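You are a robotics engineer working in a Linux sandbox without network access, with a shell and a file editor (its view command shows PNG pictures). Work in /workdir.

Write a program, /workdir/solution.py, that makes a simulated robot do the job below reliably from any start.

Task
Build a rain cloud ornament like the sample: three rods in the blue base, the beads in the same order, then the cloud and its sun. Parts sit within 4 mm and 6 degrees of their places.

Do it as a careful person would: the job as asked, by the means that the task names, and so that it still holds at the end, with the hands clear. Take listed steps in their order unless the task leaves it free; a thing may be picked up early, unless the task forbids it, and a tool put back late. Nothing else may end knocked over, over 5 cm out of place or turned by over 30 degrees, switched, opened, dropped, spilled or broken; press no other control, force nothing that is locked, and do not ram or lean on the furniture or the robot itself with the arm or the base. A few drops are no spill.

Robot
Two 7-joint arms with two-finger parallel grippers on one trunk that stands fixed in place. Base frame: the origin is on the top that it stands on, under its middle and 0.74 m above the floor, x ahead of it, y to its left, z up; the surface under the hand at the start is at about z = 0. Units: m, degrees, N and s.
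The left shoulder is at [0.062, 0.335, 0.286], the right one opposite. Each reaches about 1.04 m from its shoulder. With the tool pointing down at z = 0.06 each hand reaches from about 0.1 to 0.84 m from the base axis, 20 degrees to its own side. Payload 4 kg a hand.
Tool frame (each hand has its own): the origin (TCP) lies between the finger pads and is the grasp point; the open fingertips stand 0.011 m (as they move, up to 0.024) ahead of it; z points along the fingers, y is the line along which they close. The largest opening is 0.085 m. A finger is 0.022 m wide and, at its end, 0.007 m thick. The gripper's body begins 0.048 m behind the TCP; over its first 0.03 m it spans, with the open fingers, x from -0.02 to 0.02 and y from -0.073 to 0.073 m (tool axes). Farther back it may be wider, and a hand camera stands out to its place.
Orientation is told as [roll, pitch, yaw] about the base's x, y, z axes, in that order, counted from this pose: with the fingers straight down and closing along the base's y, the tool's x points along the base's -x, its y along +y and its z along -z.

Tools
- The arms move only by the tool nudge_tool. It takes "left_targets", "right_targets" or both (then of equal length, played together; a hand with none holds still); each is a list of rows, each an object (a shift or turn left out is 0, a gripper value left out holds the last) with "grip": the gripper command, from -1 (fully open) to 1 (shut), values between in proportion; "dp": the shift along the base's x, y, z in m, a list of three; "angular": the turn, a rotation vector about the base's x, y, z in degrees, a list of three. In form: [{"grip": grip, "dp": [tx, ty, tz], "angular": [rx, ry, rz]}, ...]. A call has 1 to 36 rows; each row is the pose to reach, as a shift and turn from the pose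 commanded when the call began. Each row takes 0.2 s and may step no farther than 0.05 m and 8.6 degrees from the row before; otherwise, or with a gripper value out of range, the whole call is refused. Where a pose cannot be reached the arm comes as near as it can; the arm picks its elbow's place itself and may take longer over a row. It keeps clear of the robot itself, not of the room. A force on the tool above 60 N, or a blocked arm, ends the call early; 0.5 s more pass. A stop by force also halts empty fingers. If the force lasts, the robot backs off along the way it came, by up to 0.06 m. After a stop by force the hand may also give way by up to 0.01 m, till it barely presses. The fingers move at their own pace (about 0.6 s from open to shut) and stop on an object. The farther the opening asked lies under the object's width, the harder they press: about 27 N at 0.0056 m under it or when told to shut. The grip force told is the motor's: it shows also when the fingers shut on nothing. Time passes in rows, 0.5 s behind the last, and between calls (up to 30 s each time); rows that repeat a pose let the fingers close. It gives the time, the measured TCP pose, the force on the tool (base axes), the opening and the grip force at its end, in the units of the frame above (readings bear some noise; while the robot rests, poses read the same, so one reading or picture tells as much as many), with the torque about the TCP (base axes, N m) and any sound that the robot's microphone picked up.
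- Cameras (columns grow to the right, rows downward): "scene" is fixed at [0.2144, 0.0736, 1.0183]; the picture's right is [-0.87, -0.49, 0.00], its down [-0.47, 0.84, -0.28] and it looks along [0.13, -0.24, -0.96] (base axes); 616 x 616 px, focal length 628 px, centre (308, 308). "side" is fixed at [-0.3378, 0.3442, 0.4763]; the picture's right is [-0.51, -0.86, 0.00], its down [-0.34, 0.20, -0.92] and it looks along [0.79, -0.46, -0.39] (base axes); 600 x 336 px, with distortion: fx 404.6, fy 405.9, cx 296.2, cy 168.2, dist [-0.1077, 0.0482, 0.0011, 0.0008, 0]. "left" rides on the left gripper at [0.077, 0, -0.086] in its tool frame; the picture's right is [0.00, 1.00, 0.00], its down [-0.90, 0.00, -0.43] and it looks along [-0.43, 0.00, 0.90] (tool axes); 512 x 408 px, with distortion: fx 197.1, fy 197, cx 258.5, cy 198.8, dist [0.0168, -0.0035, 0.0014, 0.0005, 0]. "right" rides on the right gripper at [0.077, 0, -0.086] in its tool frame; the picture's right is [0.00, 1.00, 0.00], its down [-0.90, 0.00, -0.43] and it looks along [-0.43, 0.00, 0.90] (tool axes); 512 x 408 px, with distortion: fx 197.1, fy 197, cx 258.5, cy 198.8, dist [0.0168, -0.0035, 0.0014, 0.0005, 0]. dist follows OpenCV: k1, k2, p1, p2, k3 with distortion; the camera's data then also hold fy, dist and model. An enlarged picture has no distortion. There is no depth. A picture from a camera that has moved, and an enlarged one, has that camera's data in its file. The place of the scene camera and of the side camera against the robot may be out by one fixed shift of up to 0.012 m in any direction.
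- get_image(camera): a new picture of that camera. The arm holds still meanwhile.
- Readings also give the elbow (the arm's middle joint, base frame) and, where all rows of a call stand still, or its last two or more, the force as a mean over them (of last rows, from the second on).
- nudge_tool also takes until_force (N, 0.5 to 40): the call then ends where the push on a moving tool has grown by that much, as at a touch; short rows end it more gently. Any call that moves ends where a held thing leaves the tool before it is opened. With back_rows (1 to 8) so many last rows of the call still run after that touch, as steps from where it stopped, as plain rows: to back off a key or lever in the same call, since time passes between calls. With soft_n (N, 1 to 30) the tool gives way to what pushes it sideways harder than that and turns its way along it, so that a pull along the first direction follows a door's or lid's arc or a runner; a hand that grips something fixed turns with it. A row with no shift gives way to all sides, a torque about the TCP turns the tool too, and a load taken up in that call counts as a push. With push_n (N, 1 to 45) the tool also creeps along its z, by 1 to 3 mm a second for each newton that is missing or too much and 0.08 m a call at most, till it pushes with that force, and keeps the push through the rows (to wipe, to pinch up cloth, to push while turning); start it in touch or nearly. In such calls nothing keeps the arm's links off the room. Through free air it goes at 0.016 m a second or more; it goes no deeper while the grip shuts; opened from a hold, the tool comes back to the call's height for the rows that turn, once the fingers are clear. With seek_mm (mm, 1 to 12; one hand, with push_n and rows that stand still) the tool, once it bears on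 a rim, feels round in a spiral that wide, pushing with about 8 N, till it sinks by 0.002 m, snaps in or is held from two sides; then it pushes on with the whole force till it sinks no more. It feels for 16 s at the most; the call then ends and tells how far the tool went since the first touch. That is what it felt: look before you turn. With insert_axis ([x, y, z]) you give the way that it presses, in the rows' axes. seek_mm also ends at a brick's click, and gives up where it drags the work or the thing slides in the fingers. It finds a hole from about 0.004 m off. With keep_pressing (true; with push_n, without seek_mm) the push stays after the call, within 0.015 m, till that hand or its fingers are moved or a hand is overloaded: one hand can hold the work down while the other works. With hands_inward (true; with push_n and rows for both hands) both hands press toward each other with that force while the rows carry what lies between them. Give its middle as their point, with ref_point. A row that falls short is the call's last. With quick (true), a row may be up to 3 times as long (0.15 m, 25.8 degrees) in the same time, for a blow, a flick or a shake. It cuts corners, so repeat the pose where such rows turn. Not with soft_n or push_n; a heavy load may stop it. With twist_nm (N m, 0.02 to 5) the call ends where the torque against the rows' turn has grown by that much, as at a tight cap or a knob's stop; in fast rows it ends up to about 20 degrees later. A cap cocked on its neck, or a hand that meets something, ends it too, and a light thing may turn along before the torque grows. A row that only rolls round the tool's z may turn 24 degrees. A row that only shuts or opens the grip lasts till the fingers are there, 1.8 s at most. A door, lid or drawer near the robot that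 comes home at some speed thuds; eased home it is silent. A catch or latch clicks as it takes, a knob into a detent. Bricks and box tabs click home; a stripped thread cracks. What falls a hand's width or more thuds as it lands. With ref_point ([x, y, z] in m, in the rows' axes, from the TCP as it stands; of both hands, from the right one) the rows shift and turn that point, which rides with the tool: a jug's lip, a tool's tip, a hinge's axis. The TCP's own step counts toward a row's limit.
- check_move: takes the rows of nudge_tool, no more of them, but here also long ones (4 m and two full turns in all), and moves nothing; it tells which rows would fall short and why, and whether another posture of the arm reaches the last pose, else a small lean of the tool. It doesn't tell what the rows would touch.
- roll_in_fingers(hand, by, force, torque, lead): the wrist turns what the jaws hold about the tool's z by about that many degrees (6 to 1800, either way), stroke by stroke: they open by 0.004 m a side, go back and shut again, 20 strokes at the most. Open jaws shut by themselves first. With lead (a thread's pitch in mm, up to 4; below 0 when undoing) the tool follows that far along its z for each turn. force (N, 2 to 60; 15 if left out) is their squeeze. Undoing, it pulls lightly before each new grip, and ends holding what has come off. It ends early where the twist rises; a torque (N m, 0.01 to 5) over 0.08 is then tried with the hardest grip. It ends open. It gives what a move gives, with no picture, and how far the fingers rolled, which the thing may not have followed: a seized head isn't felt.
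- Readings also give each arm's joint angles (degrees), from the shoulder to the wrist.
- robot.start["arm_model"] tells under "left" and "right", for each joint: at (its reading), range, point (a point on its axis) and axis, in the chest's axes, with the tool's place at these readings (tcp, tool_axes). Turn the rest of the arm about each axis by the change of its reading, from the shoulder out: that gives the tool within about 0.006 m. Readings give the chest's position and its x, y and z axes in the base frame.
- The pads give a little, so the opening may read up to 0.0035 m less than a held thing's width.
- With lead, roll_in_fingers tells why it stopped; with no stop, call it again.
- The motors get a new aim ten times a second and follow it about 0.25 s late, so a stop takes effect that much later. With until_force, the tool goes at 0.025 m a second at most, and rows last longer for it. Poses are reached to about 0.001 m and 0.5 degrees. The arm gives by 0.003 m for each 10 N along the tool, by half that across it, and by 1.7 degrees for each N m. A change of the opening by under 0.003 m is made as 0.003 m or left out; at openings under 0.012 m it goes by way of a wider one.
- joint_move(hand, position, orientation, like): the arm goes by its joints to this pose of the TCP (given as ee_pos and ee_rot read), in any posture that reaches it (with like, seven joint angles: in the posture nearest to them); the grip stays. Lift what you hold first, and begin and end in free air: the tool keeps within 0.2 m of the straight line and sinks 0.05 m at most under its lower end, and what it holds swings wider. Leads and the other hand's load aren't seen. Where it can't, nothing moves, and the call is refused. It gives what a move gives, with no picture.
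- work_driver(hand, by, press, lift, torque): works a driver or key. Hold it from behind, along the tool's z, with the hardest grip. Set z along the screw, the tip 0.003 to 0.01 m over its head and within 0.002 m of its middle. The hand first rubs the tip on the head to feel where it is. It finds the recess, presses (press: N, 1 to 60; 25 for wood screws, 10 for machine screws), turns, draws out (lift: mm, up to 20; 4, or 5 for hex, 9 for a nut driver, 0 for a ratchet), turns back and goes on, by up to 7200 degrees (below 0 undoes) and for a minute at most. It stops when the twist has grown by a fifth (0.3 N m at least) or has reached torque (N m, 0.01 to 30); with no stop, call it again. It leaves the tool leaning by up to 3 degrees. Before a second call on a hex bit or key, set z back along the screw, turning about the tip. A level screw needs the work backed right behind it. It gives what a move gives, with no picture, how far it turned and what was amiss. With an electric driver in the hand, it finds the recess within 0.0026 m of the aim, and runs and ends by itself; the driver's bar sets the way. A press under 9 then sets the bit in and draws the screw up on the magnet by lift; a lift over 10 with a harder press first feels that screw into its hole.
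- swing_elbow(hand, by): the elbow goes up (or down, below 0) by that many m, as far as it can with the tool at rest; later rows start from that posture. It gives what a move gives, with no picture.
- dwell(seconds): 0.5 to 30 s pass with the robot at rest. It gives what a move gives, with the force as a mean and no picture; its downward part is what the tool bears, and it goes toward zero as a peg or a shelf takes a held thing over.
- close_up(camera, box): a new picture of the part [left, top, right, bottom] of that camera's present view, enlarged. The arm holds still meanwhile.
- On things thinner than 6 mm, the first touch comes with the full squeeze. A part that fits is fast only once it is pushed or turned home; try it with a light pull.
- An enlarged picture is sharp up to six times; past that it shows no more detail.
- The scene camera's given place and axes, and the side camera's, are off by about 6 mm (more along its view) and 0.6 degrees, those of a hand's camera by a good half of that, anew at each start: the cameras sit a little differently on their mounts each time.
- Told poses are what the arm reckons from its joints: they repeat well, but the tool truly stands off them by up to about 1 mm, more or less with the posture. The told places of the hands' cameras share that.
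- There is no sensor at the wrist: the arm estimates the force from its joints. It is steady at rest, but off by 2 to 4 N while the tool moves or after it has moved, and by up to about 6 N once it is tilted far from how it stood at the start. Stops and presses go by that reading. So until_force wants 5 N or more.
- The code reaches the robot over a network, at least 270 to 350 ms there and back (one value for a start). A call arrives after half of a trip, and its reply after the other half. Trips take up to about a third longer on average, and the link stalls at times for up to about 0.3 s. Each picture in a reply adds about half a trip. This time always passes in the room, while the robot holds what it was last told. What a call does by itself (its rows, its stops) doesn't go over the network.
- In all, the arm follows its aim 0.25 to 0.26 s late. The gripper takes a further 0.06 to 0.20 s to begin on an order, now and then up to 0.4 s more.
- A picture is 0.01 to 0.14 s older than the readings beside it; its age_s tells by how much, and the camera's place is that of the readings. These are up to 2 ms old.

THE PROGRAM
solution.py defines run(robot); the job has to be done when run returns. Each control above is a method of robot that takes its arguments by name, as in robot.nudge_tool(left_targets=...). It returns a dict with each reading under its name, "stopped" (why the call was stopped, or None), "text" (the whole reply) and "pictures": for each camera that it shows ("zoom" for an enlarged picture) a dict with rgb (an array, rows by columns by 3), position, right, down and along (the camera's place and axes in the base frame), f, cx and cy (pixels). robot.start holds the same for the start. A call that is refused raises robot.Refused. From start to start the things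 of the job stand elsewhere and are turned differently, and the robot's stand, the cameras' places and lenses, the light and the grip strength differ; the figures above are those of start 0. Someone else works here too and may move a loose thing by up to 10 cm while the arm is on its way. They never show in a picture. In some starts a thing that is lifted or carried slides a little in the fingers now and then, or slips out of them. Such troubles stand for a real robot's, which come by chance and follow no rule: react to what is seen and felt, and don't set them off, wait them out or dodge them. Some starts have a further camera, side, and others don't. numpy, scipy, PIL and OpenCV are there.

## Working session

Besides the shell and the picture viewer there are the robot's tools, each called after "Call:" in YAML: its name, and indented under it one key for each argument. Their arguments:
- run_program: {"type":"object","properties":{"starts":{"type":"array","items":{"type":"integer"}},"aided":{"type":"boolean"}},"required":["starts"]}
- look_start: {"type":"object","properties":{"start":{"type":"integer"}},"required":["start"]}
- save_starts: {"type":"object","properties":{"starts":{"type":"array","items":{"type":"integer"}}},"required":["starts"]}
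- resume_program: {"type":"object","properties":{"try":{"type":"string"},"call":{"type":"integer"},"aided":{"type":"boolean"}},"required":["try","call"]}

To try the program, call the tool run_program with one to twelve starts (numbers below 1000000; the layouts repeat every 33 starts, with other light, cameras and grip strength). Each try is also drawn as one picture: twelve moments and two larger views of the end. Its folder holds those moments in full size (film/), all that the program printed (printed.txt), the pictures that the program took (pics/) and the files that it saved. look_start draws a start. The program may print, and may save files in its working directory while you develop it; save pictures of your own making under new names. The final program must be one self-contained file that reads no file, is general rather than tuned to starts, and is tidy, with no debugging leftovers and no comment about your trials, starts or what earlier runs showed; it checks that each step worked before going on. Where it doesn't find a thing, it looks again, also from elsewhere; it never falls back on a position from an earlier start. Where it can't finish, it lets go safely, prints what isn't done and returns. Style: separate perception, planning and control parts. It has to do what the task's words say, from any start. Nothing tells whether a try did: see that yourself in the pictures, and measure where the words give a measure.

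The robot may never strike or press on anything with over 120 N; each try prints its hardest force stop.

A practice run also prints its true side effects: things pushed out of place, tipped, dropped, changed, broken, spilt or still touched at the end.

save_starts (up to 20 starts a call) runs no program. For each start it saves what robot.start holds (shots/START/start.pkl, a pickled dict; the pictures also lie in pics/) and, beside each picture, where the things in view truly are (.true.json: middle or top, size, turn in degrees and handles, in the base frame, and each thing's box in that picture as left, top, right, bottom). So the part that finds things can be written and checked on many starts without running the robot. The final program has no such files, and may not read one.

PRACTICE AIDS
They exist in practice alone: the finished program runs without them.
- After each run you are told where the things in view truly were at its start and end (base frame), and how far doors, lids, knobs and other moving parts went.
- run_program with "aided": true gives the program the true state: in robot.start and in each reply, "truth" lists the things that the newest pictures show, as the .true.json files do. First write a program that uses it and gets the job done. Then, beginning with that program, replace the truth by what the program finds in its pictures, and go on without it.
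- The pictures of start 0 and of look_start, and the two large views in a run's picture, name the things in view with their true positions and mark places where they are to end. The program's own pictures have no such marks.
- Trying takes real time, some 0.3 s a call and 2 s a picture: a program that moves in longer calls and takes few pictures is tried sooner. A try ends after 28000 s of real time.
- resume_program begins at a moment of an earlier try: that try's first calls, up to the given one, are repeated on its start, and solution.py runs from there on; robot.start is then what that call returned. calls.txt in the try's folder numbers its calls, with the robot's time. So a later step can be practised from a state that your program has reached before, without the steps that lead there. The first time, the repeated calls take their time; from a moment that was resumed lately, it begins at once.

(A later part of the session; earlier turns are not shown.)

```bash
cd /workdir && ls . src dev && wc -l src/* && cat build.sh
```

```text
.:
__pycache__
build.sh
dev
pics
runs
shots
solution.py
src
start0
view

dev:
base.py
data.py
ed.py
fing.pkl
fing.py
grid.py
job_aided.py
job_calib.py
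job_drop.py
job_flat.py
job_resume.py
job_slip.py
k0.py
lay.py
log.sh
mock.py
mont.py
mv.pkl
mv.py
rect.py
rep.py
resume.py
sb.py
sf1.py
sf2.py
shapefit.py
sheet.py
slides.py
slips.sh
t_cast.py
t_fallen.py
t_held.py
t_open.py
t_phantom.py
t_pin.py
t_rod.py
t_scene.py
t_tone.py
trace.py
why.py
wrap.py

src:
00_head.py
05_shapes.py
06_models.py
10_fit.py
12_scene.py
20_planning.py
30_control.py
40_job.py
   155 src/00_head.py
    89 src/05_shapes.py
    44 src/06_models.py
   236 src/10_fit.py
   341 src/12_scene.py
   497 src/20_planning.py
   211 src/30_control.py
   617 src/40_job.py
  2190 total
#!/bin/bash
# build.sh dev [extra files] | final
cd /workdir
if [ "$1" = final ]; then cat src/*.py | grep -v '# DEV$' > solution.py
else shift; cat src/*.py "$@" dev/wrap.py > solution.py; fi
python -m py_compile solution.py && (python -m pyflakes solution.py 2>/dev/null; wc -l solution.py)
```

```bash
cd /workdir && cat src/00_head.py src/05_shapes.py src/06_models.py
```

```text
"""Builds the rain cloud ornament after its sample: rods, beads, cloud and sun."""
import contextlib
import copy
import itertools
from collections import Counter
from dataclasses import dataclass

import cv2
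import numpy as np
from scipy import ndimage
from scipy.spatial.transform import Rotation

# ======================================================================================
# Geometry and the shapes of the parts (metres, degrees; a pose is a 4 x 4 matrix)
# ======================================================================================

MM = 0.001
UP = np.array([0.0, 0.0, 1.0])


def shift(x=0.0, y=0.0, z=0.0):
    pose = np.eye(4)
    pose[:3, 3] = x, y, z
    return pose


def turn(x=0.0, y=0.0, z=0.0):
    """The pose turned by this rotation vector."""
    pose = np.eye(4)
    pose[:3, :3] = cv2.Rodrigues(np.radians([x, y, z]).astype(float))[0]
    return pose


def place(pose, points):
    """Points of a frame, told in the frame in which its pose is given."""
    return np.asarray(points, float) @ pose[:3, :3].T + pose[:3, 3]


def inverse(pose):
    return np.linalg.inv(pose)


def length(vectors):
    return np.linalg.norm(vectors, axis=-1)


def unit(vectors):
    return vectors / np.maximum(length(vectors), 1e-12)[..., None]


def bearing(vector):
    return np.degrees(np.arctan2(vector[1], vector[0]))


def angle_between(a, b):
    return np.degrees(np.arccos(np.clip(unit(a) @ unit(b), -1, 1)))


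def turn_between(start, end):
    """The rotation vector, in the outer frame, that leads from one pose to the other."""
    return Rotation.from_matrix(end[:3, :3] @ start[:3, :3].T).as_rotvec(degrees=True)


def raised(pose, height):
    return shift(z=height) @ pose


def swung(pose, point, spin):
    """A pose turned about a point by a rotation vector, both told in the outer frame."""
    return shift(*point) @ turn(*spin) @ shift(*-point) @ pose


def straight_line(start, end, step=0.04, turn_step=7.5):
    """Evenly spaced poses after start, up to and including end."""
    way, spin = end[:3, 3] - start[:3, 3], turn_between(start, end)
    count = int(max(length(way) / step, length(spin) / turn_step)) + 1
    return [shift(*(way * part)) @ swung(start, start[:3, 3], spin * part) for part in np.arange(1, count + 1) / count]


TOOL_DOWN = turn(y=180)
MOUNT = shift(0.0768, 0, -0.0864) @ turn(y=-25.48) @ turn(z=90)  # a hand's camera in its tool frame

# Every part's frame has its origin in the middle of its foot, z up and x along its length.
# The lettered front of the base looks along -y, and the cloud's slot is at its +x end.
BASE_SIZE = np.array([150, 72, 30]) * MM
HOLES = np.array([[-42, 0, 30], [0, 0, 30], [42, 0, 30]]) * MM
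HOLE_DEPTH = 24 * MM
ROD_LENGTH = 132 * MM
BEAD_HEIGHT = 27 * MM
BEAD_BELLY = 9 * MM
POCKET_DEPTH = 16 * MM
SLOT = np.array([41.9, 0, 36.1]) * MM
SLOT_DEPTH = 14 * MM
ROD_TOP = BASE_SIZE[2] - HOLE_DEPTH + ROD_LENGTH
CLOUD_SEAT = shift(z=ROD_TOP - POCKET_DEPTH)
SUN_IN_CLOUD = shift(*SLOT) @ shift(z=-SLOT_DEPTH)
BASE_IN_SAMPLE = shift(z=40 * MM)
RODS_IN_HOLDER = [shift(x * MM, 50 * MM, 10 * MM) for x in (-55, -10, 35)]
SUN_IN_HOLDER = shift(55 * MM, 5 * MM, 10 * MM)


def bead_seat(rod, level):
    return shift(*HOLES[rod]) @ shift(z=level * BEAD_HEIGHT)


# How each part can rest on a flat surface, with its middle over the origin.
RESTS = {
    "bead": [shift(), shift(z=10.4 * MM) @ turn(y=111) @ shift(z=-12.5 * MM)],
    "cloud": [shift()] + [shift(z=7.4 * MM) @ turn(x=face) @ shift(z=-29 * MM) for face in (90, -90)],
    "rod": [shift(z=3 * MM) @ turn(y=90) @ shift(z=-ROD_LENGTH / 2)],
    "sun": [shift(z=3 * MM) @ turn(x=90) @ shift(z=-39 * MM), shift()],
}
# A bead may also stay on its belly, and a sun on its rim or leaning on something with its head or either side.
ODD_RESTS = {
    "bead": [shift(z=12 * MM) @ turn(y=97) @ shift(z=-12.5 * MM)],
    "sun": [shift(z=height * MM) @ tilt @ shift(z=-39 * MM) for height, tilt in (
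        (19, turn(y=71)), (22, turn(x=50)), (10, turn(y=30) @ turn(x=90)), (10, turn(y=-30) @ turn(x=90)))],
}

# Rounded boxes that enclose each kind of thing: middle, half sizes, rounding (mm).
SOLIDS = {
    "base": [((0, 0, 15), (75, 36, 15), 0)],
    "rod": [((0, 0, 66), (0, 0, 63), 3)],
    "bead": [((0, 0, 12.5), (0, 0, 3.5), 12.5)],
    "cloud": [((0, 0, 18), (72.5, 7.5, 18), 0), ((-29, 0, 45), (22, 7.5, 13), 0), ((6, 0, 41), (18, 7.5, 10), 0)],
    "sun": [((0, 0, 39), (19, 3, 19), 0), ((0, 0, 10), (7, 3, 10), 0)],
    "holder": [((0, 0, 12.5), (85, 65, 12.5), 0), ((-10, 50, 20), (65, 12.5, 20), 0)],
    "board": [((0, 0, 6), (75, 75, 6), 0)] + [((x, y, 14), (0, 0, 4), 2.5)
                                              for x in (-48, 0, 48) for y in (-48, 0, 48)],
    "sample": [((0, 0, 20), (90, 50, 20), 0), ((0, 0, 55), (75, 36, 15), 2), ((0, 0, 157), (70, 10, 85), 6)],
}


@dataclass(eq=False)
class Thing:
    kind: str
    pose: np.ndarray
    colour: str = ""
    seat: np.ndarray = None  # its pose in the base's frame, once it is part of the ornament

    @property
    def middle(self):
        return place(self.pose, np.array(SOLIDS[self.kind][0][0]) * MM)

    @property
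    def lean(self):
        return angle_between(self.pose[:3, 2], UP)

    def __str__(self):
        return f"{self.colour} {self.kind}".strip()


class Setback(Exception):
    """A step did not work out; the scene has to be looked at afresh."""



@dataclass
class Shape:
    """What a thing shows to a camera.

    An edge row holds a point, the edge's direction and the normals of the two faces that meet
    there; creases are the edges that show even where they are not on the outline. A wall row
    holds a corner and two sides of a face that may hide edges.
    """
    edges: np.ndarray
    creases: np.ndarray
    walls: np.ndarray

    def __add__(self, other):
        return Shape(np.r_[self.edges, other.edges], np.r_[self.creases, other.creases],
                     np.r_[self.walls, other.walls])

    def at(self, pose):
        edges, walls = self.edges @ pose[:3, :3].T, self.walls @ pose[:3, :3].T
        edges[:, 0] += pose[:3, 3]
        walls[:, 0] += pose[:3, 3]
        return Shape(edges, self.creases, walls)

    def between(self, low, high):
        """Only the edges between two heights."""
        kept = (self.edges[:, 0, 2] > low) & (self.edges[:, 0, 2] < high)
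        return Shape(self.edges[kept], self.creases[kept], self.walls)


def edge_rows(starts, ends, normals, other_normals, spacing):
    rows = []
    for start, end, *faces in zip(*(np.reshape(a, (-1, 3)) for a in (starts, ends, normals, other_normals))):
        count = max(1, round(length(end - start) / spacing))
        rows += [((start + (end - start) * (k + 0.5) / count) * MM, unit(end - start), *faces) for k in range(count)]
    return np.array(rows)


def skin(rings, spacing):
    """The closed surface over anticlockwise rings of points (mm), from the lowest ring up."""
    onward = np.roll(rings, -1, axis=1)
    sides = unit(np.cross((onward - rings)[:-1], np.diff(rings, axis=0)))
    cap = np.broadcast_to(UP, sides[:1].shape)
    edges = np.r_[edge_rows(rings, onward, np.r_[-cap, sides], np.r_[sides, cap], spacing),
                  edge_rows(rings[:-1], rings[1:], np.roll(sides, 1, axis=1), sides, spacing)]
    return Shape(edges, (edges[:, 2] * edges[:, 3]).sum(axis=1) < 0.75, np.empty((0, 3, 3)))


def prism(outline, low, high, spacing):
    rings = np.array([np.c_[outline, np.full(len(outline), z)] for z in (low, high)], float)
    shape = skin(rings, spacing)
    shape.walls = np.stack([rings[0], np.roll(rings[0], -1, axis=0) - rings[0], rings[1] - rings[0]], axis=1) * MM
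    return shape


def plate(outline, thickness, spacing):
    """A cut-out that stands upright in the x-z plane."""
    return prism(outline, -thickness / 2, thickness / 2, spacing).at(turn(x=90))


def lathe(profile, sides, spacing):
    return skin(np.array([np.c_[circle(0, 0, r, sides), np.full(sides, z)] for z, r in profile]), spacing)


def wire(points, spacing, facing=(1, 0, 0)):
    """Edges from point to point (mm) that show from one side."""
    normals = np.broadcast_to(facing, points[1:].shape)
    edges = edge_rows(points[:-1], points[1:], normals, normals, spacing)
    return Shape(edges, np.ones(len(edges), bool), np.empty((0, 3, 3)))


def rim(outline, height, spacing):
    """The edge of an opening in a top face."""
    return wire(np.c_[np.r_[outline, outline[:1]], np.full(len(outline) + 1, height)], spacing, UP)


def arc(x, y, radius, start, end, count):
    angles = np.radians(np.linspace(start, end, count))
    return np.c_[x + radius * np.cos(angles), y + radius * np.sin(angles)]


def circle(x, y, radius, sides):
    return arc(x, y, radius, 0, 360 - 360 / sides, sides)


def rectangle(left, right, near, far):
    return np.array([(left, near), (right, near), (right, far), (left, far)])


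def finger_shape():
    """The pads of the wide open fingers and the ridge of the palm, in the tool frame."""
    pad = plate(np.vstack([[(-11.9, -26.1), (12.5, -26.1)], arc(3.4, 2.8, 9.1, 0, 90, 6),
                           arc(-2.8, 2.8, 9.1, 90, 180, 6)]), 5.1, 1.5)
    ridge = np.array([(10.65, y, -49.1 if y else -51.2) for y in (-14.7, -7.4, 0, 7.4, 14.7)])
    return pad.at(shift(y=45.7 * MM)) + pad.at(shift(y=-45.7 * MM)) + wire(ridge, 1)


def make_shapes():
    corners = [(65, 26, 0), (-65, 26, 90), (-65, -26, 180), (65, -26, 270)]
    block = prism(np.vstack([arc(x, y, 10, start, start + 90, 4) for x, y, start in corners]), 0, 30, 4)
    rod = lathe([(0, 1.25), (2.7, 3), (129.3, 3), (132, 1.25)], 16, 2.5)
    rod_ends = rod.between(-1, 4 * MM) + rod.between(ROD_LENGTH - 4 * MM, 1)
    bead = lathe([(0, 8.4), (3.6, 11.1), (8.9, 12.5), (14.6, 11.8), (21.7, 8.7), (27, 5.45)], 24, 2.5)
    bead.creases &= bead.edges[:, 0, 2] > MM
    cloud = plate(np.vstack([arc(55.7, 18.05, 18.05, -90, 90, 19), arc(5.5, 30.4, 20.9, 16, 120, 12),
                             arc(-28.6, 33.85, 24.4, 31, 170, 16), arc(-55.8, 17.15, 17.15, 81, 270, 19)]), 14.7, 3)
    star = np.where(np.arange(21) % 2, 15.6, 21)[:, None] * arc(0, 0, 1, -60, 240, 21) + (0, 39)
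    taper = np.array([np.c_[rectangle(-x, x, -y, y), np.full(4, z)] for x, y, z in ((6, 2, 0), (7, 3, 2.5))])
    sun = plate(np.vstack([[(7, 2.5), (7, 22.4)], star, [(-7, 22.4), (-7, 2.5)]]), 6, 1.5) + skin(taper, 1.5)
    slot = rim(rectangle(-7.2, 7.2, -3.1, 3.1), 0, 1).at(shift(*SLOT))
    return {
        "fingers": finger_shape(),
        "base": sum((rim(circle(x, 0, 3.2, 12), 29.2, 4) for x in HOLES[:, 0] / MM), block),
        "rod": rod + rod_ends,
        "rod tip": rod.between(ROD_LENGTH - 20 * MM, 1),
        "rod ends": rod_ends,
        "bead": bead + rim(circle(0, 0, 3.5, 16), 27, 2) + rim(circle(0, 0, 3.5, 16), -1, 2).at(turn(x=180)),
        "cloud": cloud + slot,
        "sun": sun,
        "sun head": sun.between(SLOT_DEPTH + 3 * MM, 1),
        "board": prism(rectangle(-75, 75, -75, 75), 0, 12, 6),
        "holder": (prism(rectangle(-85, 85, -37.3, 65), 0, 24.8, 6) + prism(rectangle(-85, 85, -65, -52.3), 0, 24.8, 6)
                   + prism(rectangle(-75, 55, 38, 62), 24.8, 40, 4)).between(0.001, 1),
        "sample": prism(rectangle(-90, 90, -50, 50), 0, 40, 6) + (block + cloud.at(CLOUD_SEAT)).at(BASE_IN_SAMPLE),
    }


SHAPES = make_shapes()
HEADS = {"rod": "rod tip", "sun": "sun head"}  # what is looked for of a part that stands in a hole


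def outline_points(kind, pose):
    return place(pose, SHAPES[kind].edges[::3, 0])
```

```bash
cd /workdir && cat src/10_fit.py
```

```text
# ======================================================================================
# Perception
# ======================================================================================


@dataclass
class Camera:
    """What has been learnt about a hand's camera: its seat on the hand and its colour cast."""
    mount: np.ndarray
    cast: np.ndarray


def sample_at(image, pixels):
    """The image's values at pixels (rows x columns x 2); zero outside it."""
    pixels = np.clip(pixels, -9, 9999).astype(np.float32)
    return cv2.remap(image, pixels, None, cv2.INTER_LINEAR, borderMode=cv2.BORDER_CONSTANT)


def in_the_open(eye, points, balls):
    """Which points have none of the balls (x, y, z, radius) between them and an eye."""
    rays, middles = points - eye, balls[:, :3] - eye
    along = unit(rays) @ middles.T
    hit = length(middles) ** 2 - along ** 2 < balls[:, 3] ** 2
    return ~(hit & (along > 0) & (along < length(rays)[:, None])).any(axis=1)


class View:
    """An enlarged picture from a hand's camera, with its edges and colours worked out."""

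    def __init__(self, picture, camera, opening, tcp):
        told = np.eye(4)
        told[:3] = np.transpose([picture[key] for key in ("right", "down", "along", "position")])
        told[:3, :3] = Rotation.from_matrix(told[:3, :3]).as_matrix()
        self.tool, self.camera = told @ inverse(MOUNT), camera
        self.tool[:3, 3] = tcp
        self.focal, self.centre = picture["f"], np.array([picture["cx"], picture["cy"]]) - 0.5
        self.rgb = cv2.GaussianBlur(np.float32(picture["rgb"]), (0, 0), 0.9)
        self.size = np.array(self.rgb.shape[1::-1])
        self.screens = finger_balls(opening)  # what hides things from this view, in the tool frame
        self._find_edges(self.rgb)

    def _find_edges(self, image):
        """Keeps each pixel's contrast and the direction across it, the latter at twice its angle."""
        dx, dy = (cv2.Sobel(image, -1, *order, scale=1 / 8) for order in ((1, 0), (0, 1)))
        xx, yy, xy = (dx * dx).mean(axis=2), (dy * dy).mean(axis=2), (dx * dy).mean(axis=2)
        self.contrast = np.sqrt(xx + yy)
        noise = 2 * np.median(self.contrast) + 0.5
        self.grain = np.dstack([xx - yy, 2 * xy]) / (xx + yy + noise ** 2)[..., None]
        angle = np.arctan2(2 * xy, xx - yy) / 2
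        across, pixels = np.dstack([np.cos(angle), np.sin(angle)]), np.dstack(np.indices(angle.shape)[::-1])
        beside = np.maximum(sample_at(self.contrast, pixels + across), sample_at(self.contrast, pixels - across))
        self.crests = (self.contrast >= beside) & (self.contrast > noise)
        self._spread = None, None

    def spread_edges(self, blur):
        """The directions of the edges, spread over about so many pixels."""
        blur = 1.3 ** round(np.log(max(blur, 1)) / np.log(1.3))
        if self._spread[0] != blur:
            field = cv2.GaussianBlur(self.grain * self.crests[..., None], (0, 0), blur) * np.float32(2.5 * blur)
            self._spread = blur, field / np.maximum(length(field), 1)[..., None]
        return self._spread[1]

    @property
    def pose(self):
        return self.tool @ self.camera.mount

    def project(self, points):
        local = place(inverse(self.pose), points)
        return self.centre + self.focal * local[..., :2] / np.maximum(local[..., 2:], 1e-4)

    def scale(self, point):
        """Pixels per metre at a point."""
        return self.focal / max(place(inverse(self.pose), point)[2], 0.02)

    def frames(self, points, margin=4):
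        pixels = self.project(points)
        return ((pixels > margin) & (pixels < self.size - 1 - margin)).all(axis=-1)

    def shows(self, points):
        """Which points are in the picture and not hidden."""
        return self.frames(points) & in_the_open(self.camera.mount[:3, 3], place(inverse(self.tool), points), self.screens)

    def past(self, things):
        """The same view, with these things also hiding what is behind them."""
        view = copy.copy(self)
        for thing in things:
            balls = thing_balls(thing.kind, inverse(self.tool) @ thing.pose)
            near = self.frames(place(self.tool, balls[:, :3]), -0.02 * self.scale(thing.middle))
            view.screens = np.r_[view.screens, balls[near]]
        return view

    def without_edges(self, things):
        """The same view, with the edges of these things left out of its coarse searches."""
        kept = np.uint8(self.crests)
        for thing in things:
            for pixel in self.project(place(thing.pose, visible_edges(SHAPES[thing.kind], thing.pose, self)[0])):
                cv2.circle(kept, np.int32(np.rint(pixel)), int(3 * MM * self.scale(thing.middle)) + 1, 0, -1)
        view = copy.copy(self)
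        view.crests, view._spread = kept > 0, (None, None)
        return view

    def by_tint(self):
        """The same view with the edges of its yellowness, which brass has but not its gleam and shadow."""
        tones = np.log(self.rgb + 8) - np.float32(self.camera.cast)
        view = copy.copy(self)
        view._find_edges(200 * np.clip(tones[..., :2] - tones[..., 2:], 0, 0.8))
        return view

    def tones(self, points):
        """Logarithms of red, green and blue at points (rows x columns x 3), free of colour cast."""
        return np.log(sample_at(self.rgb, self.project(points)) + 8) - self.camera.cast


def visible_edges(shape, pose, view):
    """The points and directions of the edges that a view shows of a shape at a pose."""
    points, directions, one, other = shape.edges.transpose(1, 0, 2)
    sight = unit(place(inverse(pose), view.pose[:3, 3]) - points)
    facing = np.array([(one * sight).sum(axis=1), (other * sight).sum(axis=1)])
    outline = (facing.max(axis=0) > 0) & (facing.min(axis=0) <= 0)
    seen = np.flatnonzero(outline | shape.creases & (facing.min(axis=0) > 0.1))
    seen = seen[view.shows(place(pose, points[seen]))]
    corners, first, second = shape.walls.transpose(1, 0, 2)
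    normals = np.cross(first, second)
    offsets = points[seen, None] - corners
    reach = -(offsets * normals).sum(axis=2) / (sight[seen] @ normals.T + 1e-15)
    hits = offsets + reach[..., None] * sight[seen, None]
    within = [np.abs((hits * side).sum(axis=2) / length(side) ** 2 - 0.5) < 0.5 for side in (first, second)]
    seen = seen[~((reach > 0.5 * MM) & within[0] & within[1]).any(axis=1)]
    return points[seen], directions[seen]


def drawn(view, pose, points, directions):
    """Edges as a view pictures them: pixels, normals, and the normals at twice their angle."""
    pixels = view.project(place(pose, points))
    along = unit(view.project(place(pose, points + directions * 1e-4)) - pixels)
    x, y = -along[:, 1], along[:, 0]
    return pixels, np.c_[x, y], np.c_[x * x - y * y, 2 * x * y]


def nearest_edges(view, pixels, normals, doubled, reach):
    """How far along each normal the picture has a matching edge, and how clear that is (0 to 1)."""
    steps = np.arange(-np.ceil(reach) - 1, np.ceil(reach) + 2)
    line = pixels[:, None] + steps[:, None] * normals[:, None]
    contrast = sample_at(view.contrast, line)
    clear = np.clip((sample_at(view.grain, line) * doubled[:, None]).sum(axis=2) * 2 - 0.7, 0, 1)[:, 1:-1]
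    before, here, after = contrast[:, :-2], contrast[:, 1:-1], contrast[:, 2:]
    clear *= (here >= before) & (here > after)
    offsets = steps[1:-1] + np.clip(0.5 * (after - before) / np.maximum(2 * here - before - after, 1e-6), -1, 1)
    best = np.arange(len(pixels)), (clear * here ** 0.4 * np.exp(-1.5 * (offsets / reach) ** 2)).argmax(axis=1)
    return offsets[best], clear[best]


@dataclass
class Match:
    """A fitted pose, the share of the shape's edges that were found there, and how many were sought."""
    pose: np.ndarray
    quality: float = 0.0
    count: int = 0


def best_first(matches):
    """The matches that are worth a closer look."""
    return sorted((match for match in matches if match.quality > 0.42), key=lambda match: -match.quality)


@dataclass
class Freedom:
    """How far a pose is likely to be off: shifts (mm) and turns (degrees) in the axes of a frame."""
    shifts: tuple
    turns: tuple
    frame: np.ndarray = None  # without one, the base's axes at the middle of the shape


RESTING = Freedom((50, 50, 1), (0.2, 0.2, 20))
FALLEN = Freedom((50, 50, 15), (12, 12, 20))


def best_offset(shape, pose, views, offsets, step):
    """The score of the shift, among offsets about step apart, at which a shape's edges fit best."""
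    scores, count = np.zeros(len(offsets)), 0
    for view in views:
        points, directions = visible_edges(shape, pose, view)
        if len(points):
            sparse = slice(None, None, len(points) // 150 + 1)
            doubled = drawn(view, pose, points[sparse], directions[sparse])[2]
            field = view.spread_edges(0.7 * step * view.scale(pose[:3, 3]))
            found = sample_at(field, view.project(place(pose, points[sparse]) + offsets[:, None]))
            scores += (found * doubled).sum(axis=2).mean(axis=1) * len(points)
            count += len(points)
    return scores.max() / (count + 10), offsets[scores.argmax()]


def refine(shape, guess, views, freedom, offset=(0, 0, 0), slack=2 * MM):
    """Draws a shape, from a guess shifted by offset, onto the edges within slack of it."""
    frame = shift(*place(guess, shape.edges[:, 0].mean(axis=0))) if freedom.frame is None else freedom.frame
    spread = np.r_[np.multiply(freedom.shifts, MM), freedom.turns]
    change = np.r_[offset @ frame[:3, :3], 0, 0, 0] / spread
    local = inverse(frame) @ guess

    def posed(amounts):
        return frame @ shift(*(amounts * spread)[:3]) @ turn(*(amounts * spread)[3:]) @ local

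    for narrowing in (1, 1, 0.7, 0.5, 0.3, 0.15, 0, 0):
        pose, nudged = posed(change), [posed(change + nudge) for nudge in np.eye(6) * 1e-4]
        stiffness, pull, found = np.eye(6), -change, []
        for view in views:
            points, directions = visible_edges(shape, pose, view)
            if not len(points):
                continue
            scale = view.scale(place(pose, points.mean(axis=0)))
            reach = 1.5 + scale * (0.2 * MM + slack * narrowing)
            pixels, normals, doubled = drawn(view, pose, points, directions)
            misses, clear = nearest_edges(view, pixels, normals, doubled, reach)
            slopes = ((view.project([place(p, points) for p in nudged]) - pixels) * normals).sum(axis=2) / 1e-4
            weights = clear / (1 + (2.5 * misses / reach) ** 2) * min(1, 80 / len(points)) * (2 / reach)
            stiffness, pull = stiffness + (slopes * weights) @ slopes.T, pull + slopes @ (weights * misses)
            found += list(clear * np.exp(-(misses / reach * 1.3) ** 4))
        change = change + np.linalg.solve(stiffness, pull)
    return Match(posed(change), np.sum(found) / (len(found) + 5), len(found))


def grid(reach, step, axes=np.eye(3)[:2]):
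    """Offsets about step apart along some axes, out to reach (one value, or one for each axis)."""
    spans = [np.arange(-round(r / step), round(r / step) + 1) * step for r in np.broadcast_to(reach, len(axes))]
    return np.array(list(itertools.product(*spans))) @ axes


def locate(shape, guesses, views, freedom, reach, step, axes=np.eye(3)[:2]):
    """The best match of a shape within reach of any of the guessed poses."""
    offsets = grid(reach, step, axes)
    tries = sorted(((*best_offset(shape, guess, views, offsets, step), guess) for guess in guesses),
                   key=lambda attempt: -attempt[0])
    return max((refine(shape, guess, views, freedom, offset, step) for _, offset, guess in tries[:4]),
               key=lambda match: match.quality)
```

```bash
cd /workdir && cat src/12_scene.py
```

```text
def colours(tones):
    """Which of these tones are blue, teal, warm (like wood), yellow (brass and sun) or plain grey."""
    red, green, blue = np.moveaxis(tones, -1, 0)
    cool = np.maximum(green, blue) - red > 0.27
    return {"blue": cool & (blue - green > 0.1), "teal": cool & (blue - green <= 0.1),
            "warm": red - blue > 0.19, "yellow": green - blue - 1.5 * np.abs(red - green) > 0.19,
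            "grey": ~cool & (red - blue < 0.1) & (red < np.log(245))}


def colour_cast(views, known):
    """The tint of the grey table, as the commonest near-grey tint at known points of it."""
    tones = np.vstack([view.tones(known[None])[0, view.frames(known)] + view.camera.cast for view in views])
    tints = tones - tones[:, 1:2]
    warmth = tints[:, 0] - tints[:, 2]
    cast = np.zeros(3)
    for window in (0.35, 0.2, 0.12, 0.08, 0.06):
        cast = np.median(tints[np.abs(warmth - (cast[0] - cast[2])) < window], axis=0)
    return cast


CELL = 4 * MM
PLAN = np.dstack(np.meshgrid(np.arange(-0.32, 1.0, CELL), np.arange(-1.0, 0.9, CELL), 0.0))


def plan_share(views, colour, height):
    """For each cell of the table plan at a height, the share of its views that see this colour."""
    votes, seen = np.zeros((2, *PLAN.shape[:2]), np.float32)
    for view in views:
        framed = view.frames(PLAN + height * UP, 1)
        votes += framed & colours(view.tones(PLAN + height * UP))[colour]
        seen += framed
    return votes / np.maximum(seen, 1)


def open_table(view, known):
    """Points that span the grey area in a view that joins known points of the table with no edge between."""
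    tones = cv2.GaussianBlur(np.log(view.rgb + 8), (0, 0), 1.2) - view.camera.cast
    steps = cv2.morphologyEx(tones, cv2.MORPH_GRADIENT, np.ones((5, 5))).max(axis=2)
    even = steps < max(0.06, 2.5 * np.median(steps))
    grey = colours(cv2.blur(tones, (7, 7)))["grey"]
    regions = np.float32(ndimage.label(ndimage.binary_erosion(even & grey, iterations=4))[0])
    seeds = np.bincount(np.int32(sample_at(regions, view.project(known[None]))[0]))
    table = np.isin(sample_at(regions, view.project(PLAN)), np.flatnonzero(seeds[1:] > 20) + 1)
    margin = 0.035
    core = ndimage.distance_transform_edt(table) * CELL > margin
    if not core.any():
        return np.empty((0, 2))
    return (cv2.convexHull(np.float32(PLAN[core][:, :2])) + circle(0, 0, margin + 2 * CELL, 24)).reshape(-1, 2)


def outline(points):
    """The sides of the convex area around points, each as its normal and distance."""
    corners = cv2.approxPolyDP(cv2.convexHull(np.float32(points)), 0.004, True)[:, 0]
    normals = unit(np.roll(corners, -1, axis=0) - corners)[:, ::-1] * [1, -1]
    return np.c_[normals, (normals * corners).sum(axis=1)]


def peaks(scores, floor, spacing):
    """The cells of the local maxima above a floor, best first."""
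    cells = np.argwhere((scores > floor) & (scores >= ndimage.maximum_filter(scores, 2 * spacing + 1)))
    kept = []
    for cell in sorted(map(tuple, cells), key=lambda cell: -scores[cell]):
        if all(np.abs(np.subtract(cell, other)).max() > spacing for other in kept):
            kept.append(cell)
    return kept


def patches(share, half_sizes):
    """The likeliest poses on the table of a rectangle that stands out in a plan of one colour."""
    span = int(length(np.array(half_sizes)) / CELL) + 5
    offsets = np.dstack(np.meshgrid(*[np.arange(-span, span + 1) * CELL] * 2))
    yaws, scores = np.arange(0, 180, 7.5), []
    for yaw in yaws:
        beyond = (np.abs(offsets @ turn(z=yaw)[:2, :2]) - half_sizes).max(axis=2)
        inside, around = beyond <= 0, (beyond > CELL) & (beyond < 4 * CELL)
        scores.append(cv2.filter2D(share, -1, inside / inside.sum() - around / around.sum()))
    best = np.argmax(scores, axis=0)
    return [shift(*PLAN[cell]) @ turn(z=yaws[best[cell]]) for cell in peaks(np.max(scores, axis=0), 0.2, 6)[:30]]


def bead_colour(pose, views):
    """The colour that most of a bead's flanks show."""
    votes = {"white": 0.0, "blue": 0.0, "teal": 0.0}
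    middle = place(pose, (0, 0, 13 * MM))
    for view in views:
        ring = middle + circle(0, 0, 6 * MM, 16) @ view.pose[:3, :2].T
        seen = colours(view.tones(ring[None])[0])
        seen["white"] = ~seen["blue"] & ~seen["teal"]
        for colour in votes:
            votes[colour] += (seen[colour] & view.shows(ring)).sum()
    return max(votes, key=votes.get)


def lettered_side(pose, views):
    """-1 or 1 for the long side of a base that bears the lettering; 0 where the views don't tell."""
    evidence = 0.0
    for side, view in itertools.product((-1, 1), views):
        face = place(pose, (grid((50, 5), 1, np.eye(3)[::2]) + (0, side * 36, 15)) * MM)
        squareness = side * unit(view.pose[:3, 3] - face.mean(axis=0)) @ pose[:3, 1]
        if squareness > 0.25 and view.shows(face).all():
            red = view.tones(face[None])[0, :, 0]
            low, high = np.percentile(red, (15, 85))
            evidence += side * squareness * np.clip((high - low - 0.4) / 0.15, -1, 1)
    return int(np.sign(evidence)) if abs(evidence) > 0.2 else 0


def locate_bead(centre, floor, views, reach, step):
    """The best match of a bead near a point, be it upright, upside down or on its side."""
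    upright = shift(centre[0], centre[1], floor)
    standing, lying = Freedom((50, 50, 1), (1, 1, 0.1)), Freedom((50, 50, 1), (4, 4, 20))
    ways = [([upright], standing, 0.04), ([upright @ shift(z=BEAD_HEIGHT) @ turn(x=180)], standing, -0.04)]
    ways += [([upright @ turn(z=yaw) @ rest for yaw in range(0, 360, 10)], lying, 0)
             for rest in RESTS["bead"][1:] + ODD_RESTS["bead"]]
    matches = [(locate(SHAPES["bead"], guesses, views, freedom, reach, step), odds) for guesses, freedom, odds in ways]
    return max(matches, key=lambda pair: pair[0].quality + pair[1])[0]


def locate_fallen(kind, spot, view):
    """The best match of a part that rests in any way, or leans on something, in front of a spot."""
    reach, step, yaws = {"rod": (66, 3, range(0, 180, 4)), "cloud": (65, 5, range(0, 360, 10)),
                         "sun": (24, 1.5, range(0, 360, 8))}[kind]
    toward = (view.pose[:3, 3] - spot) * (1, 1, 0) / (view.pose[2, 3] - spot[2])
    matches = []
    for rest in RESTS[kind] + ODD_RESTS.get(kind, []):
        foot = shift(*(spot + toward * Thing(kind, rest).middle[2]))
        match = locate(SHAPES[kind], [foot @ turn(z=yaw) @ rest for yaw in yaws], [view], FALLEN, reach * MM, step * MM)
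        core = thing_balls(kind, match.pose)[:, :3]
        fitting = view.frames(core) if kind == "cloud" else colours(view.tones(core[None]))["yellow"]
        match.quality *= min(1.2 if kind == "sun" else 1, 2.5 * fitting.mean())
        matches.append(match)
    return max(matches, key=lambda match: match.quality)


def pin_down(kind, pose, views):
    """The exact match of a fallen part, from a rough pose and close views from two places."""
    def turned(axis, angles):
        return [swung(pose, Thing(kind, pose).middle, angle * axis) for angle in angles]

    shape, sight = SHAPES[kind], unit(Thing(kind, pose).middle - views[0].pose[:3, 3])
    guesses = turned(pose[:3, 1], range(0, 360, 5)) if kind == "sun" else turned(UP, np.arange(-15, 16, 1.5))
    pose = locate(shape, guesses, views[:1], FALLEN, 0.024, 1.2 * MM, views[0].tool[:3, :2].T).pose
    along = pose[:3, 0 if kind == "cloud" else 2]
    across = pose[:3, 0] if kind == "sun" else unit(np.cross(sight, along))
    pose = locate(shape, turned(across, range(-28, 29, 4)), views, FALLEN,
                  (0.04, 0.05 * (kind == "rod")), 1.2 * MM, np.array([sight, along])).pose
    return max((refine(shape, guess, views, FALLEN, (5 * depth * sight + 1.5 * slide * along) * MM, 1.5 * MM)
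                for guess in turned(across, (-4, 0, 4)) for depth in (-1, 0, 1) for slide in (-1, 0, 1)),
               key=lambda match: match.quality)


def crosswise(load):
    """Whether a load is a rod held across the fingers, where the camera can't see it swing."""
    return load.kind == "rod" and abs(load.pose[2, 2]) < 0.75


def locate_held(load, views, sag):
    """The match, in the tool frame, of a held thing that may have turned, and slid down by sag or more."""
    shape, slide, aside, swing, tips = {"bead": ("bead", 8, 5, 15, (-8, 0, 8)), "cloud": ("cloud", 12, 5, 10, (0,)),
                                        "rod": ("rod ends", 10, 0.3, 0.2 if crosswise(load) else 9, (0,)),
                                        "sun": ("sun", 12, 5, 10, (0,))}[load.kind]
    tool = views[-1].tool
    for view in views:
        view.tool = tool  # the load rides with the camera; only the background differs
    pivot = tool @ shift(*(load.middle + (0, 0, 0.012)) / 2) @ turn(y=bearing(-tool[2, [2, 0]]))  # its z points downhill
    guesses = [pivot @ turn(tip, angle) @ shift(z=sag + slide * 0.6 * MM) @ inverse(pivot) @ tool @ load.pose
               for angle in np.linspace(-swing, swing, 27 // len(tips)) for tip in tips]
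    squareness = 0.5 + max(tips) / 2
    freedom = Freedom((aside, 1, 20), (squareness, swing / 3, squareness), pivot)
    match = locate(SHAPES[shape], guesses, views, freedom, (aside * MM, slide * MM), 0.7 * MM, pivot[:3, [0, 2]].T)
    if load.kind == "bead" and match.quality < 0.7:  # it can also roll between the pads
        guesses = [swung(match.pose, pivot[:3, 3], spin) for spin in grid(8, 8, pivot[:3, :2].T)]
        match = max(match, locate(SHAPES[shape], guesses, views, freedom, 3 * MM, 0.7 * MM, pivot[:3, :3].T),
                    key=lambda found: found.quality)
    match.pose = inverse(tool) @ match.pose
    return match


SUPPORTS = ("board", "holder", "base")


class Scene:
    """What is known of the table: its things, the robot's fixed parts and the room's outline."""

    # Colour, height and half sizes (mm) by which each large thing shows in the table plan.
    PATCHES = {"sample": ("blue", 60, (75, 36)), "base": ("blue", 22, (75, 36)), "holder": ("warm", 18, (85, 65)),
               "board": ("warm", 9, (75, 75)), "cloud": ("warm", 42, (62, 6))}
    COUNTS = {"sample": 1, "base": 1, "holder": 1, "board": 1, "cloud": 1, "sun": 1, "rod": 3, "bead": 9}

    def __init__(self, fixed, open_points):
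        self.fixed, self.things, self.open_points = fixed, [], open_points

    def all(self, *kinds):
        return [thing for thing in self.things if thing.kind in kinds]

    def one(self, kind):
        return next(iter(self.all(kind)), None)

    def loose(self, kind, colour=None):
        return [thing for thing in self.all(kind) if thing.seat is None and colour in (None, thing.colour)]

    def near(self, point, kinds, distance):
        """The things of some kinds, but for fitted parts, within a distance of a point; nearest first."""
        gaps = {thing: Room(thing_solids([thing]), NO_WALLS).gaps(point[None, None], 0.0)[0]
                for thing in self.all(*kinds) if thing.seat is None}
        return [thing for thing in sorted(gaps, key=gaps.get) if gaps[thing] < distance]

    def forget(self, thing):
        """Drops a thing, and what rests on it, from what is known."""
        riders = [part for part in self.all("bead", "rod", "sun") if part.seat is None
                  and thing in self.near(part.pose[:3, 3], SUPPORTS, 0.01)]
        self.things = [other for other in self.things if other is not thing and other not in riders]

    def add(self, thing):
        """Takes in a thing. Beads that were placed without knowing that it may bear them are dropped."""
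        self.things.append(thing)
        for bead in self.loose("bead"):
            if thing in self.near(bead.middle, SUPPORTS, 0.012):
                self.forget(bead)
        self.update(thing, thing.pose)
        self.widen(place(thing.pose, SHAPES[thing.kind].edges[::5, 0])[:, :2])

    def update(self, thing, pose):
        """Moves a thing, and the parts fitted to it."""
        thing.pose = pose
        if thing.lean > 45 and thing.kind != "bead":
            self._settle(thing)
        for part in self.fitted() if thing.kind == "base" else ():
            part.pose = pose @ part.seat

    def _settle(self, thing):
        """Levels a lying thing that is close to its floor all over, and keeps it from sinking in."""
        def heights():
            balls = thing_balls(thing.kind, thing.pose)
            return balls[:, 2] - balls[:, 3] - self.floor(balls[:, :3])

        if np.abs(heights()).max() < 5 * MM:
            along, normal = thing.pose[:3, 2], thing.pose[:3, 1]
            top = UP - along * along[2] if thing.kind == "rod" else normal * np.sign(normal[2])
            thing.pose = swung(thing.pose, thing.middle, np.degrees(np.cross(top, UP)))
            thing.pose = raised(thing.pose, -heights().min())
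        thing.pose = raised(thing.pose, np.clip(-heights().min(), 0, 4 * MM))

    def widen(self, points):
        self.open_points = cv2.convexHull(np.float32(np.r_[self.open_points, points]))[:, 0]

    def map_table(self, views):
        """Widens the open area by what these views show of the table."""
        for view in views * 2:
            self.widen(open_table(view, self.table_points()))

    def table_points(self):
        return PLAN[::3, ::3][self.on_table(PLAN[::3, ::3], -0.04)]

    def room(self, without=(), extra=(), leeway=0.0):
        """Walls are taken to rise wherever the open table ends, except at the robot's own back."""
        walls = outline(self.open_points)
        walls[:, 2] += leeway + 0.15 * (walls[:, 0] < -0.5)
        solids = thing_solids([thing for thing in self.things if thing not in without])
        return Room(self.fixed + solids + list(extra), walls)

    def floor(self, points):
        """The height of what a loose thing would rest on at each point."""
        height = np.zeros(np.shape(points)[:-1])
        for pose, half, rounding in thing_solids(self.all(*SUPPORTS)):
            if not rounding:
                over = (np.abs(place(inverse(pose), points))[..., :2] < half[:2]).all(axis=-1)
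                height = np.maximum(height, over * (pose[2, 3] + half[2]))
        return height

    def on_table(self, points, margin):
        sides = outline(self.open_points)
        return (points[..., :2] @ sides[:, :2].T < sides[:, 2] + margin).all(axis=-1)

    def in_sight(self, point, view, without=()):
        """Whether a point is in a view with nothing known in front of it."""
        sight = np.linspace(point, view.pose[:3, 3], 80)[None]
        return view.shows(point[None])[0] and self.room(without, leeway=1).gaps(sight, 0.0)[0] > 2 * MM

    def round_spots(self, views):
        """The middles of whatever looks like a bead and is nothing known, likeliest first."""
        cells = np.dstack(np.meshgrid(*[np.arange(PLAN[0, 0, k], PLAN[-1, -1, k], CELL / 2) for k in (0, 1)], 0.0))
        cells[..., 2] = self.floor(cells) + 12 * MM
        on_table, roundness = self.on_table(cells, 0.15), np.zeros(cells.shape[:2])
        for view in views:
            framed = view.frames(cells) & on_table
            roundness[framed] = np.maximum(roundness[framed], ball_scores(view, cells[framed], 12.4 * MM))
        spots = [cells[cell] for cell in peaks(roundness, 0.42, 4)[:60]]
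        return [spot for spot in spots if any(self.in_sight(spot, view) for view in views)]

    def large_spots(self, kind, views):
        """Rough matches for a large thing that stands on the table, best first."""
        colour, height, half_sizes = self.PATCHES[kind]
        spots = [patch for patch in patches(plan_share(views, colour, height * MM), np.multiply(half_sizes, MM))
                 if not self.near(patch[:3, 3], self.PATCHES, 5 * MM)
                 and any(self.in_sight(place(patch, (0, 0, height * MM)), view, self.fitted()) for view in views)]
        matches = [locate(SHAPES[kind], [spot @ turn(z=flip + yaw) for flip in (0, 180) for yaw in range(-9, 10, 3)],
                          views, RESTING, 0.021, 3 * MM) for spot in spots[:5]]
        return best_first(match for match in matches if not self.near(match.pose[:3, 3], self.PATCHES, 5 * MM))

    def fallen_spots(self, kind, views):
        """Rough matches, best first, for a fallen part: it is sought where edges of nothing known gather."""
        cells, matches = PLAN + (self.floor(PLAN)[..., None] + 6 * MM) * UP, []
        for view in (view.without_edges(self.things) for view in views):
            marks = view.crests * np.minimum(view.contrast / 12, 1) ** 2
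            if kind != "cloud":
                marks *= ndimage.binary_dilation(colours(np.log(view.rgb + 8) - view.camera.cast)["yellow"])
            density = sample_at(cv2.GaussianBlur(marks, (0, 0), 14), view.project(cells)) * self.on_table(cells, 0.0)
            spots = [cells[cell] for cell in peaks(density, 0.008, 9) if self.in_sight(cells[cell], view)]
            matches += [locate_fallen(kind, spot, view) for spot in spots[:3]]
        return best_first(match for match in matches if not self.near(Thing(kind, match.pose).middle, ["sample"], MM))

    def fitted(self):
        return [thing for thing in self.things if thing.seat is not None]


def ball_scores(view, centres, radius):
    """How well the outline of a ball at each centre lies on the edges of a view."""
    if not len(centres):
        return np.zeros(0)
    sight = unit(centres - view.pose[:3, 3])
    down = unit(np.cross(sight, view.pose[:3, 0]))
    right = np.cross(down, sight)
    field, scores = view.spread_edges(1.7), np.zeros(len(centres))
    for x, y in circle(0, 0, 1, 14):
        pixels = np.clip(np.rint(view.project(centres + radius * (x * right + y * down))), 0, view.size - 1).astype(int)
        scores += field[pixels[:, 1], pixels[:, 0]] @ (x * x - y * y, 2 * x * y)
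    return scores / 14


def calibrate(view):
    """Sets a camera's seat on its hand from a view of the open fingers; tells whether that worked."""
    camera = view.pose
    view.screens = view.screens[:0]
    guesses = [shift(*(camera[:3, 2] * depth)) @ view.tool for depth in np.arange(-14, 15, 2) * MM]
    match = locate(SHAPES["fingers"], guesses, [view], Freedom((5, 5, 7), (0.5, 0.5, 0.5), camera),
                   0.012, 0.8 * MM, camera[:3, :2].T)
    if match.quality > 0.6:
        view.camera.mount = inverse(match.pose) @ camera
    return match.quality > 0.6
```

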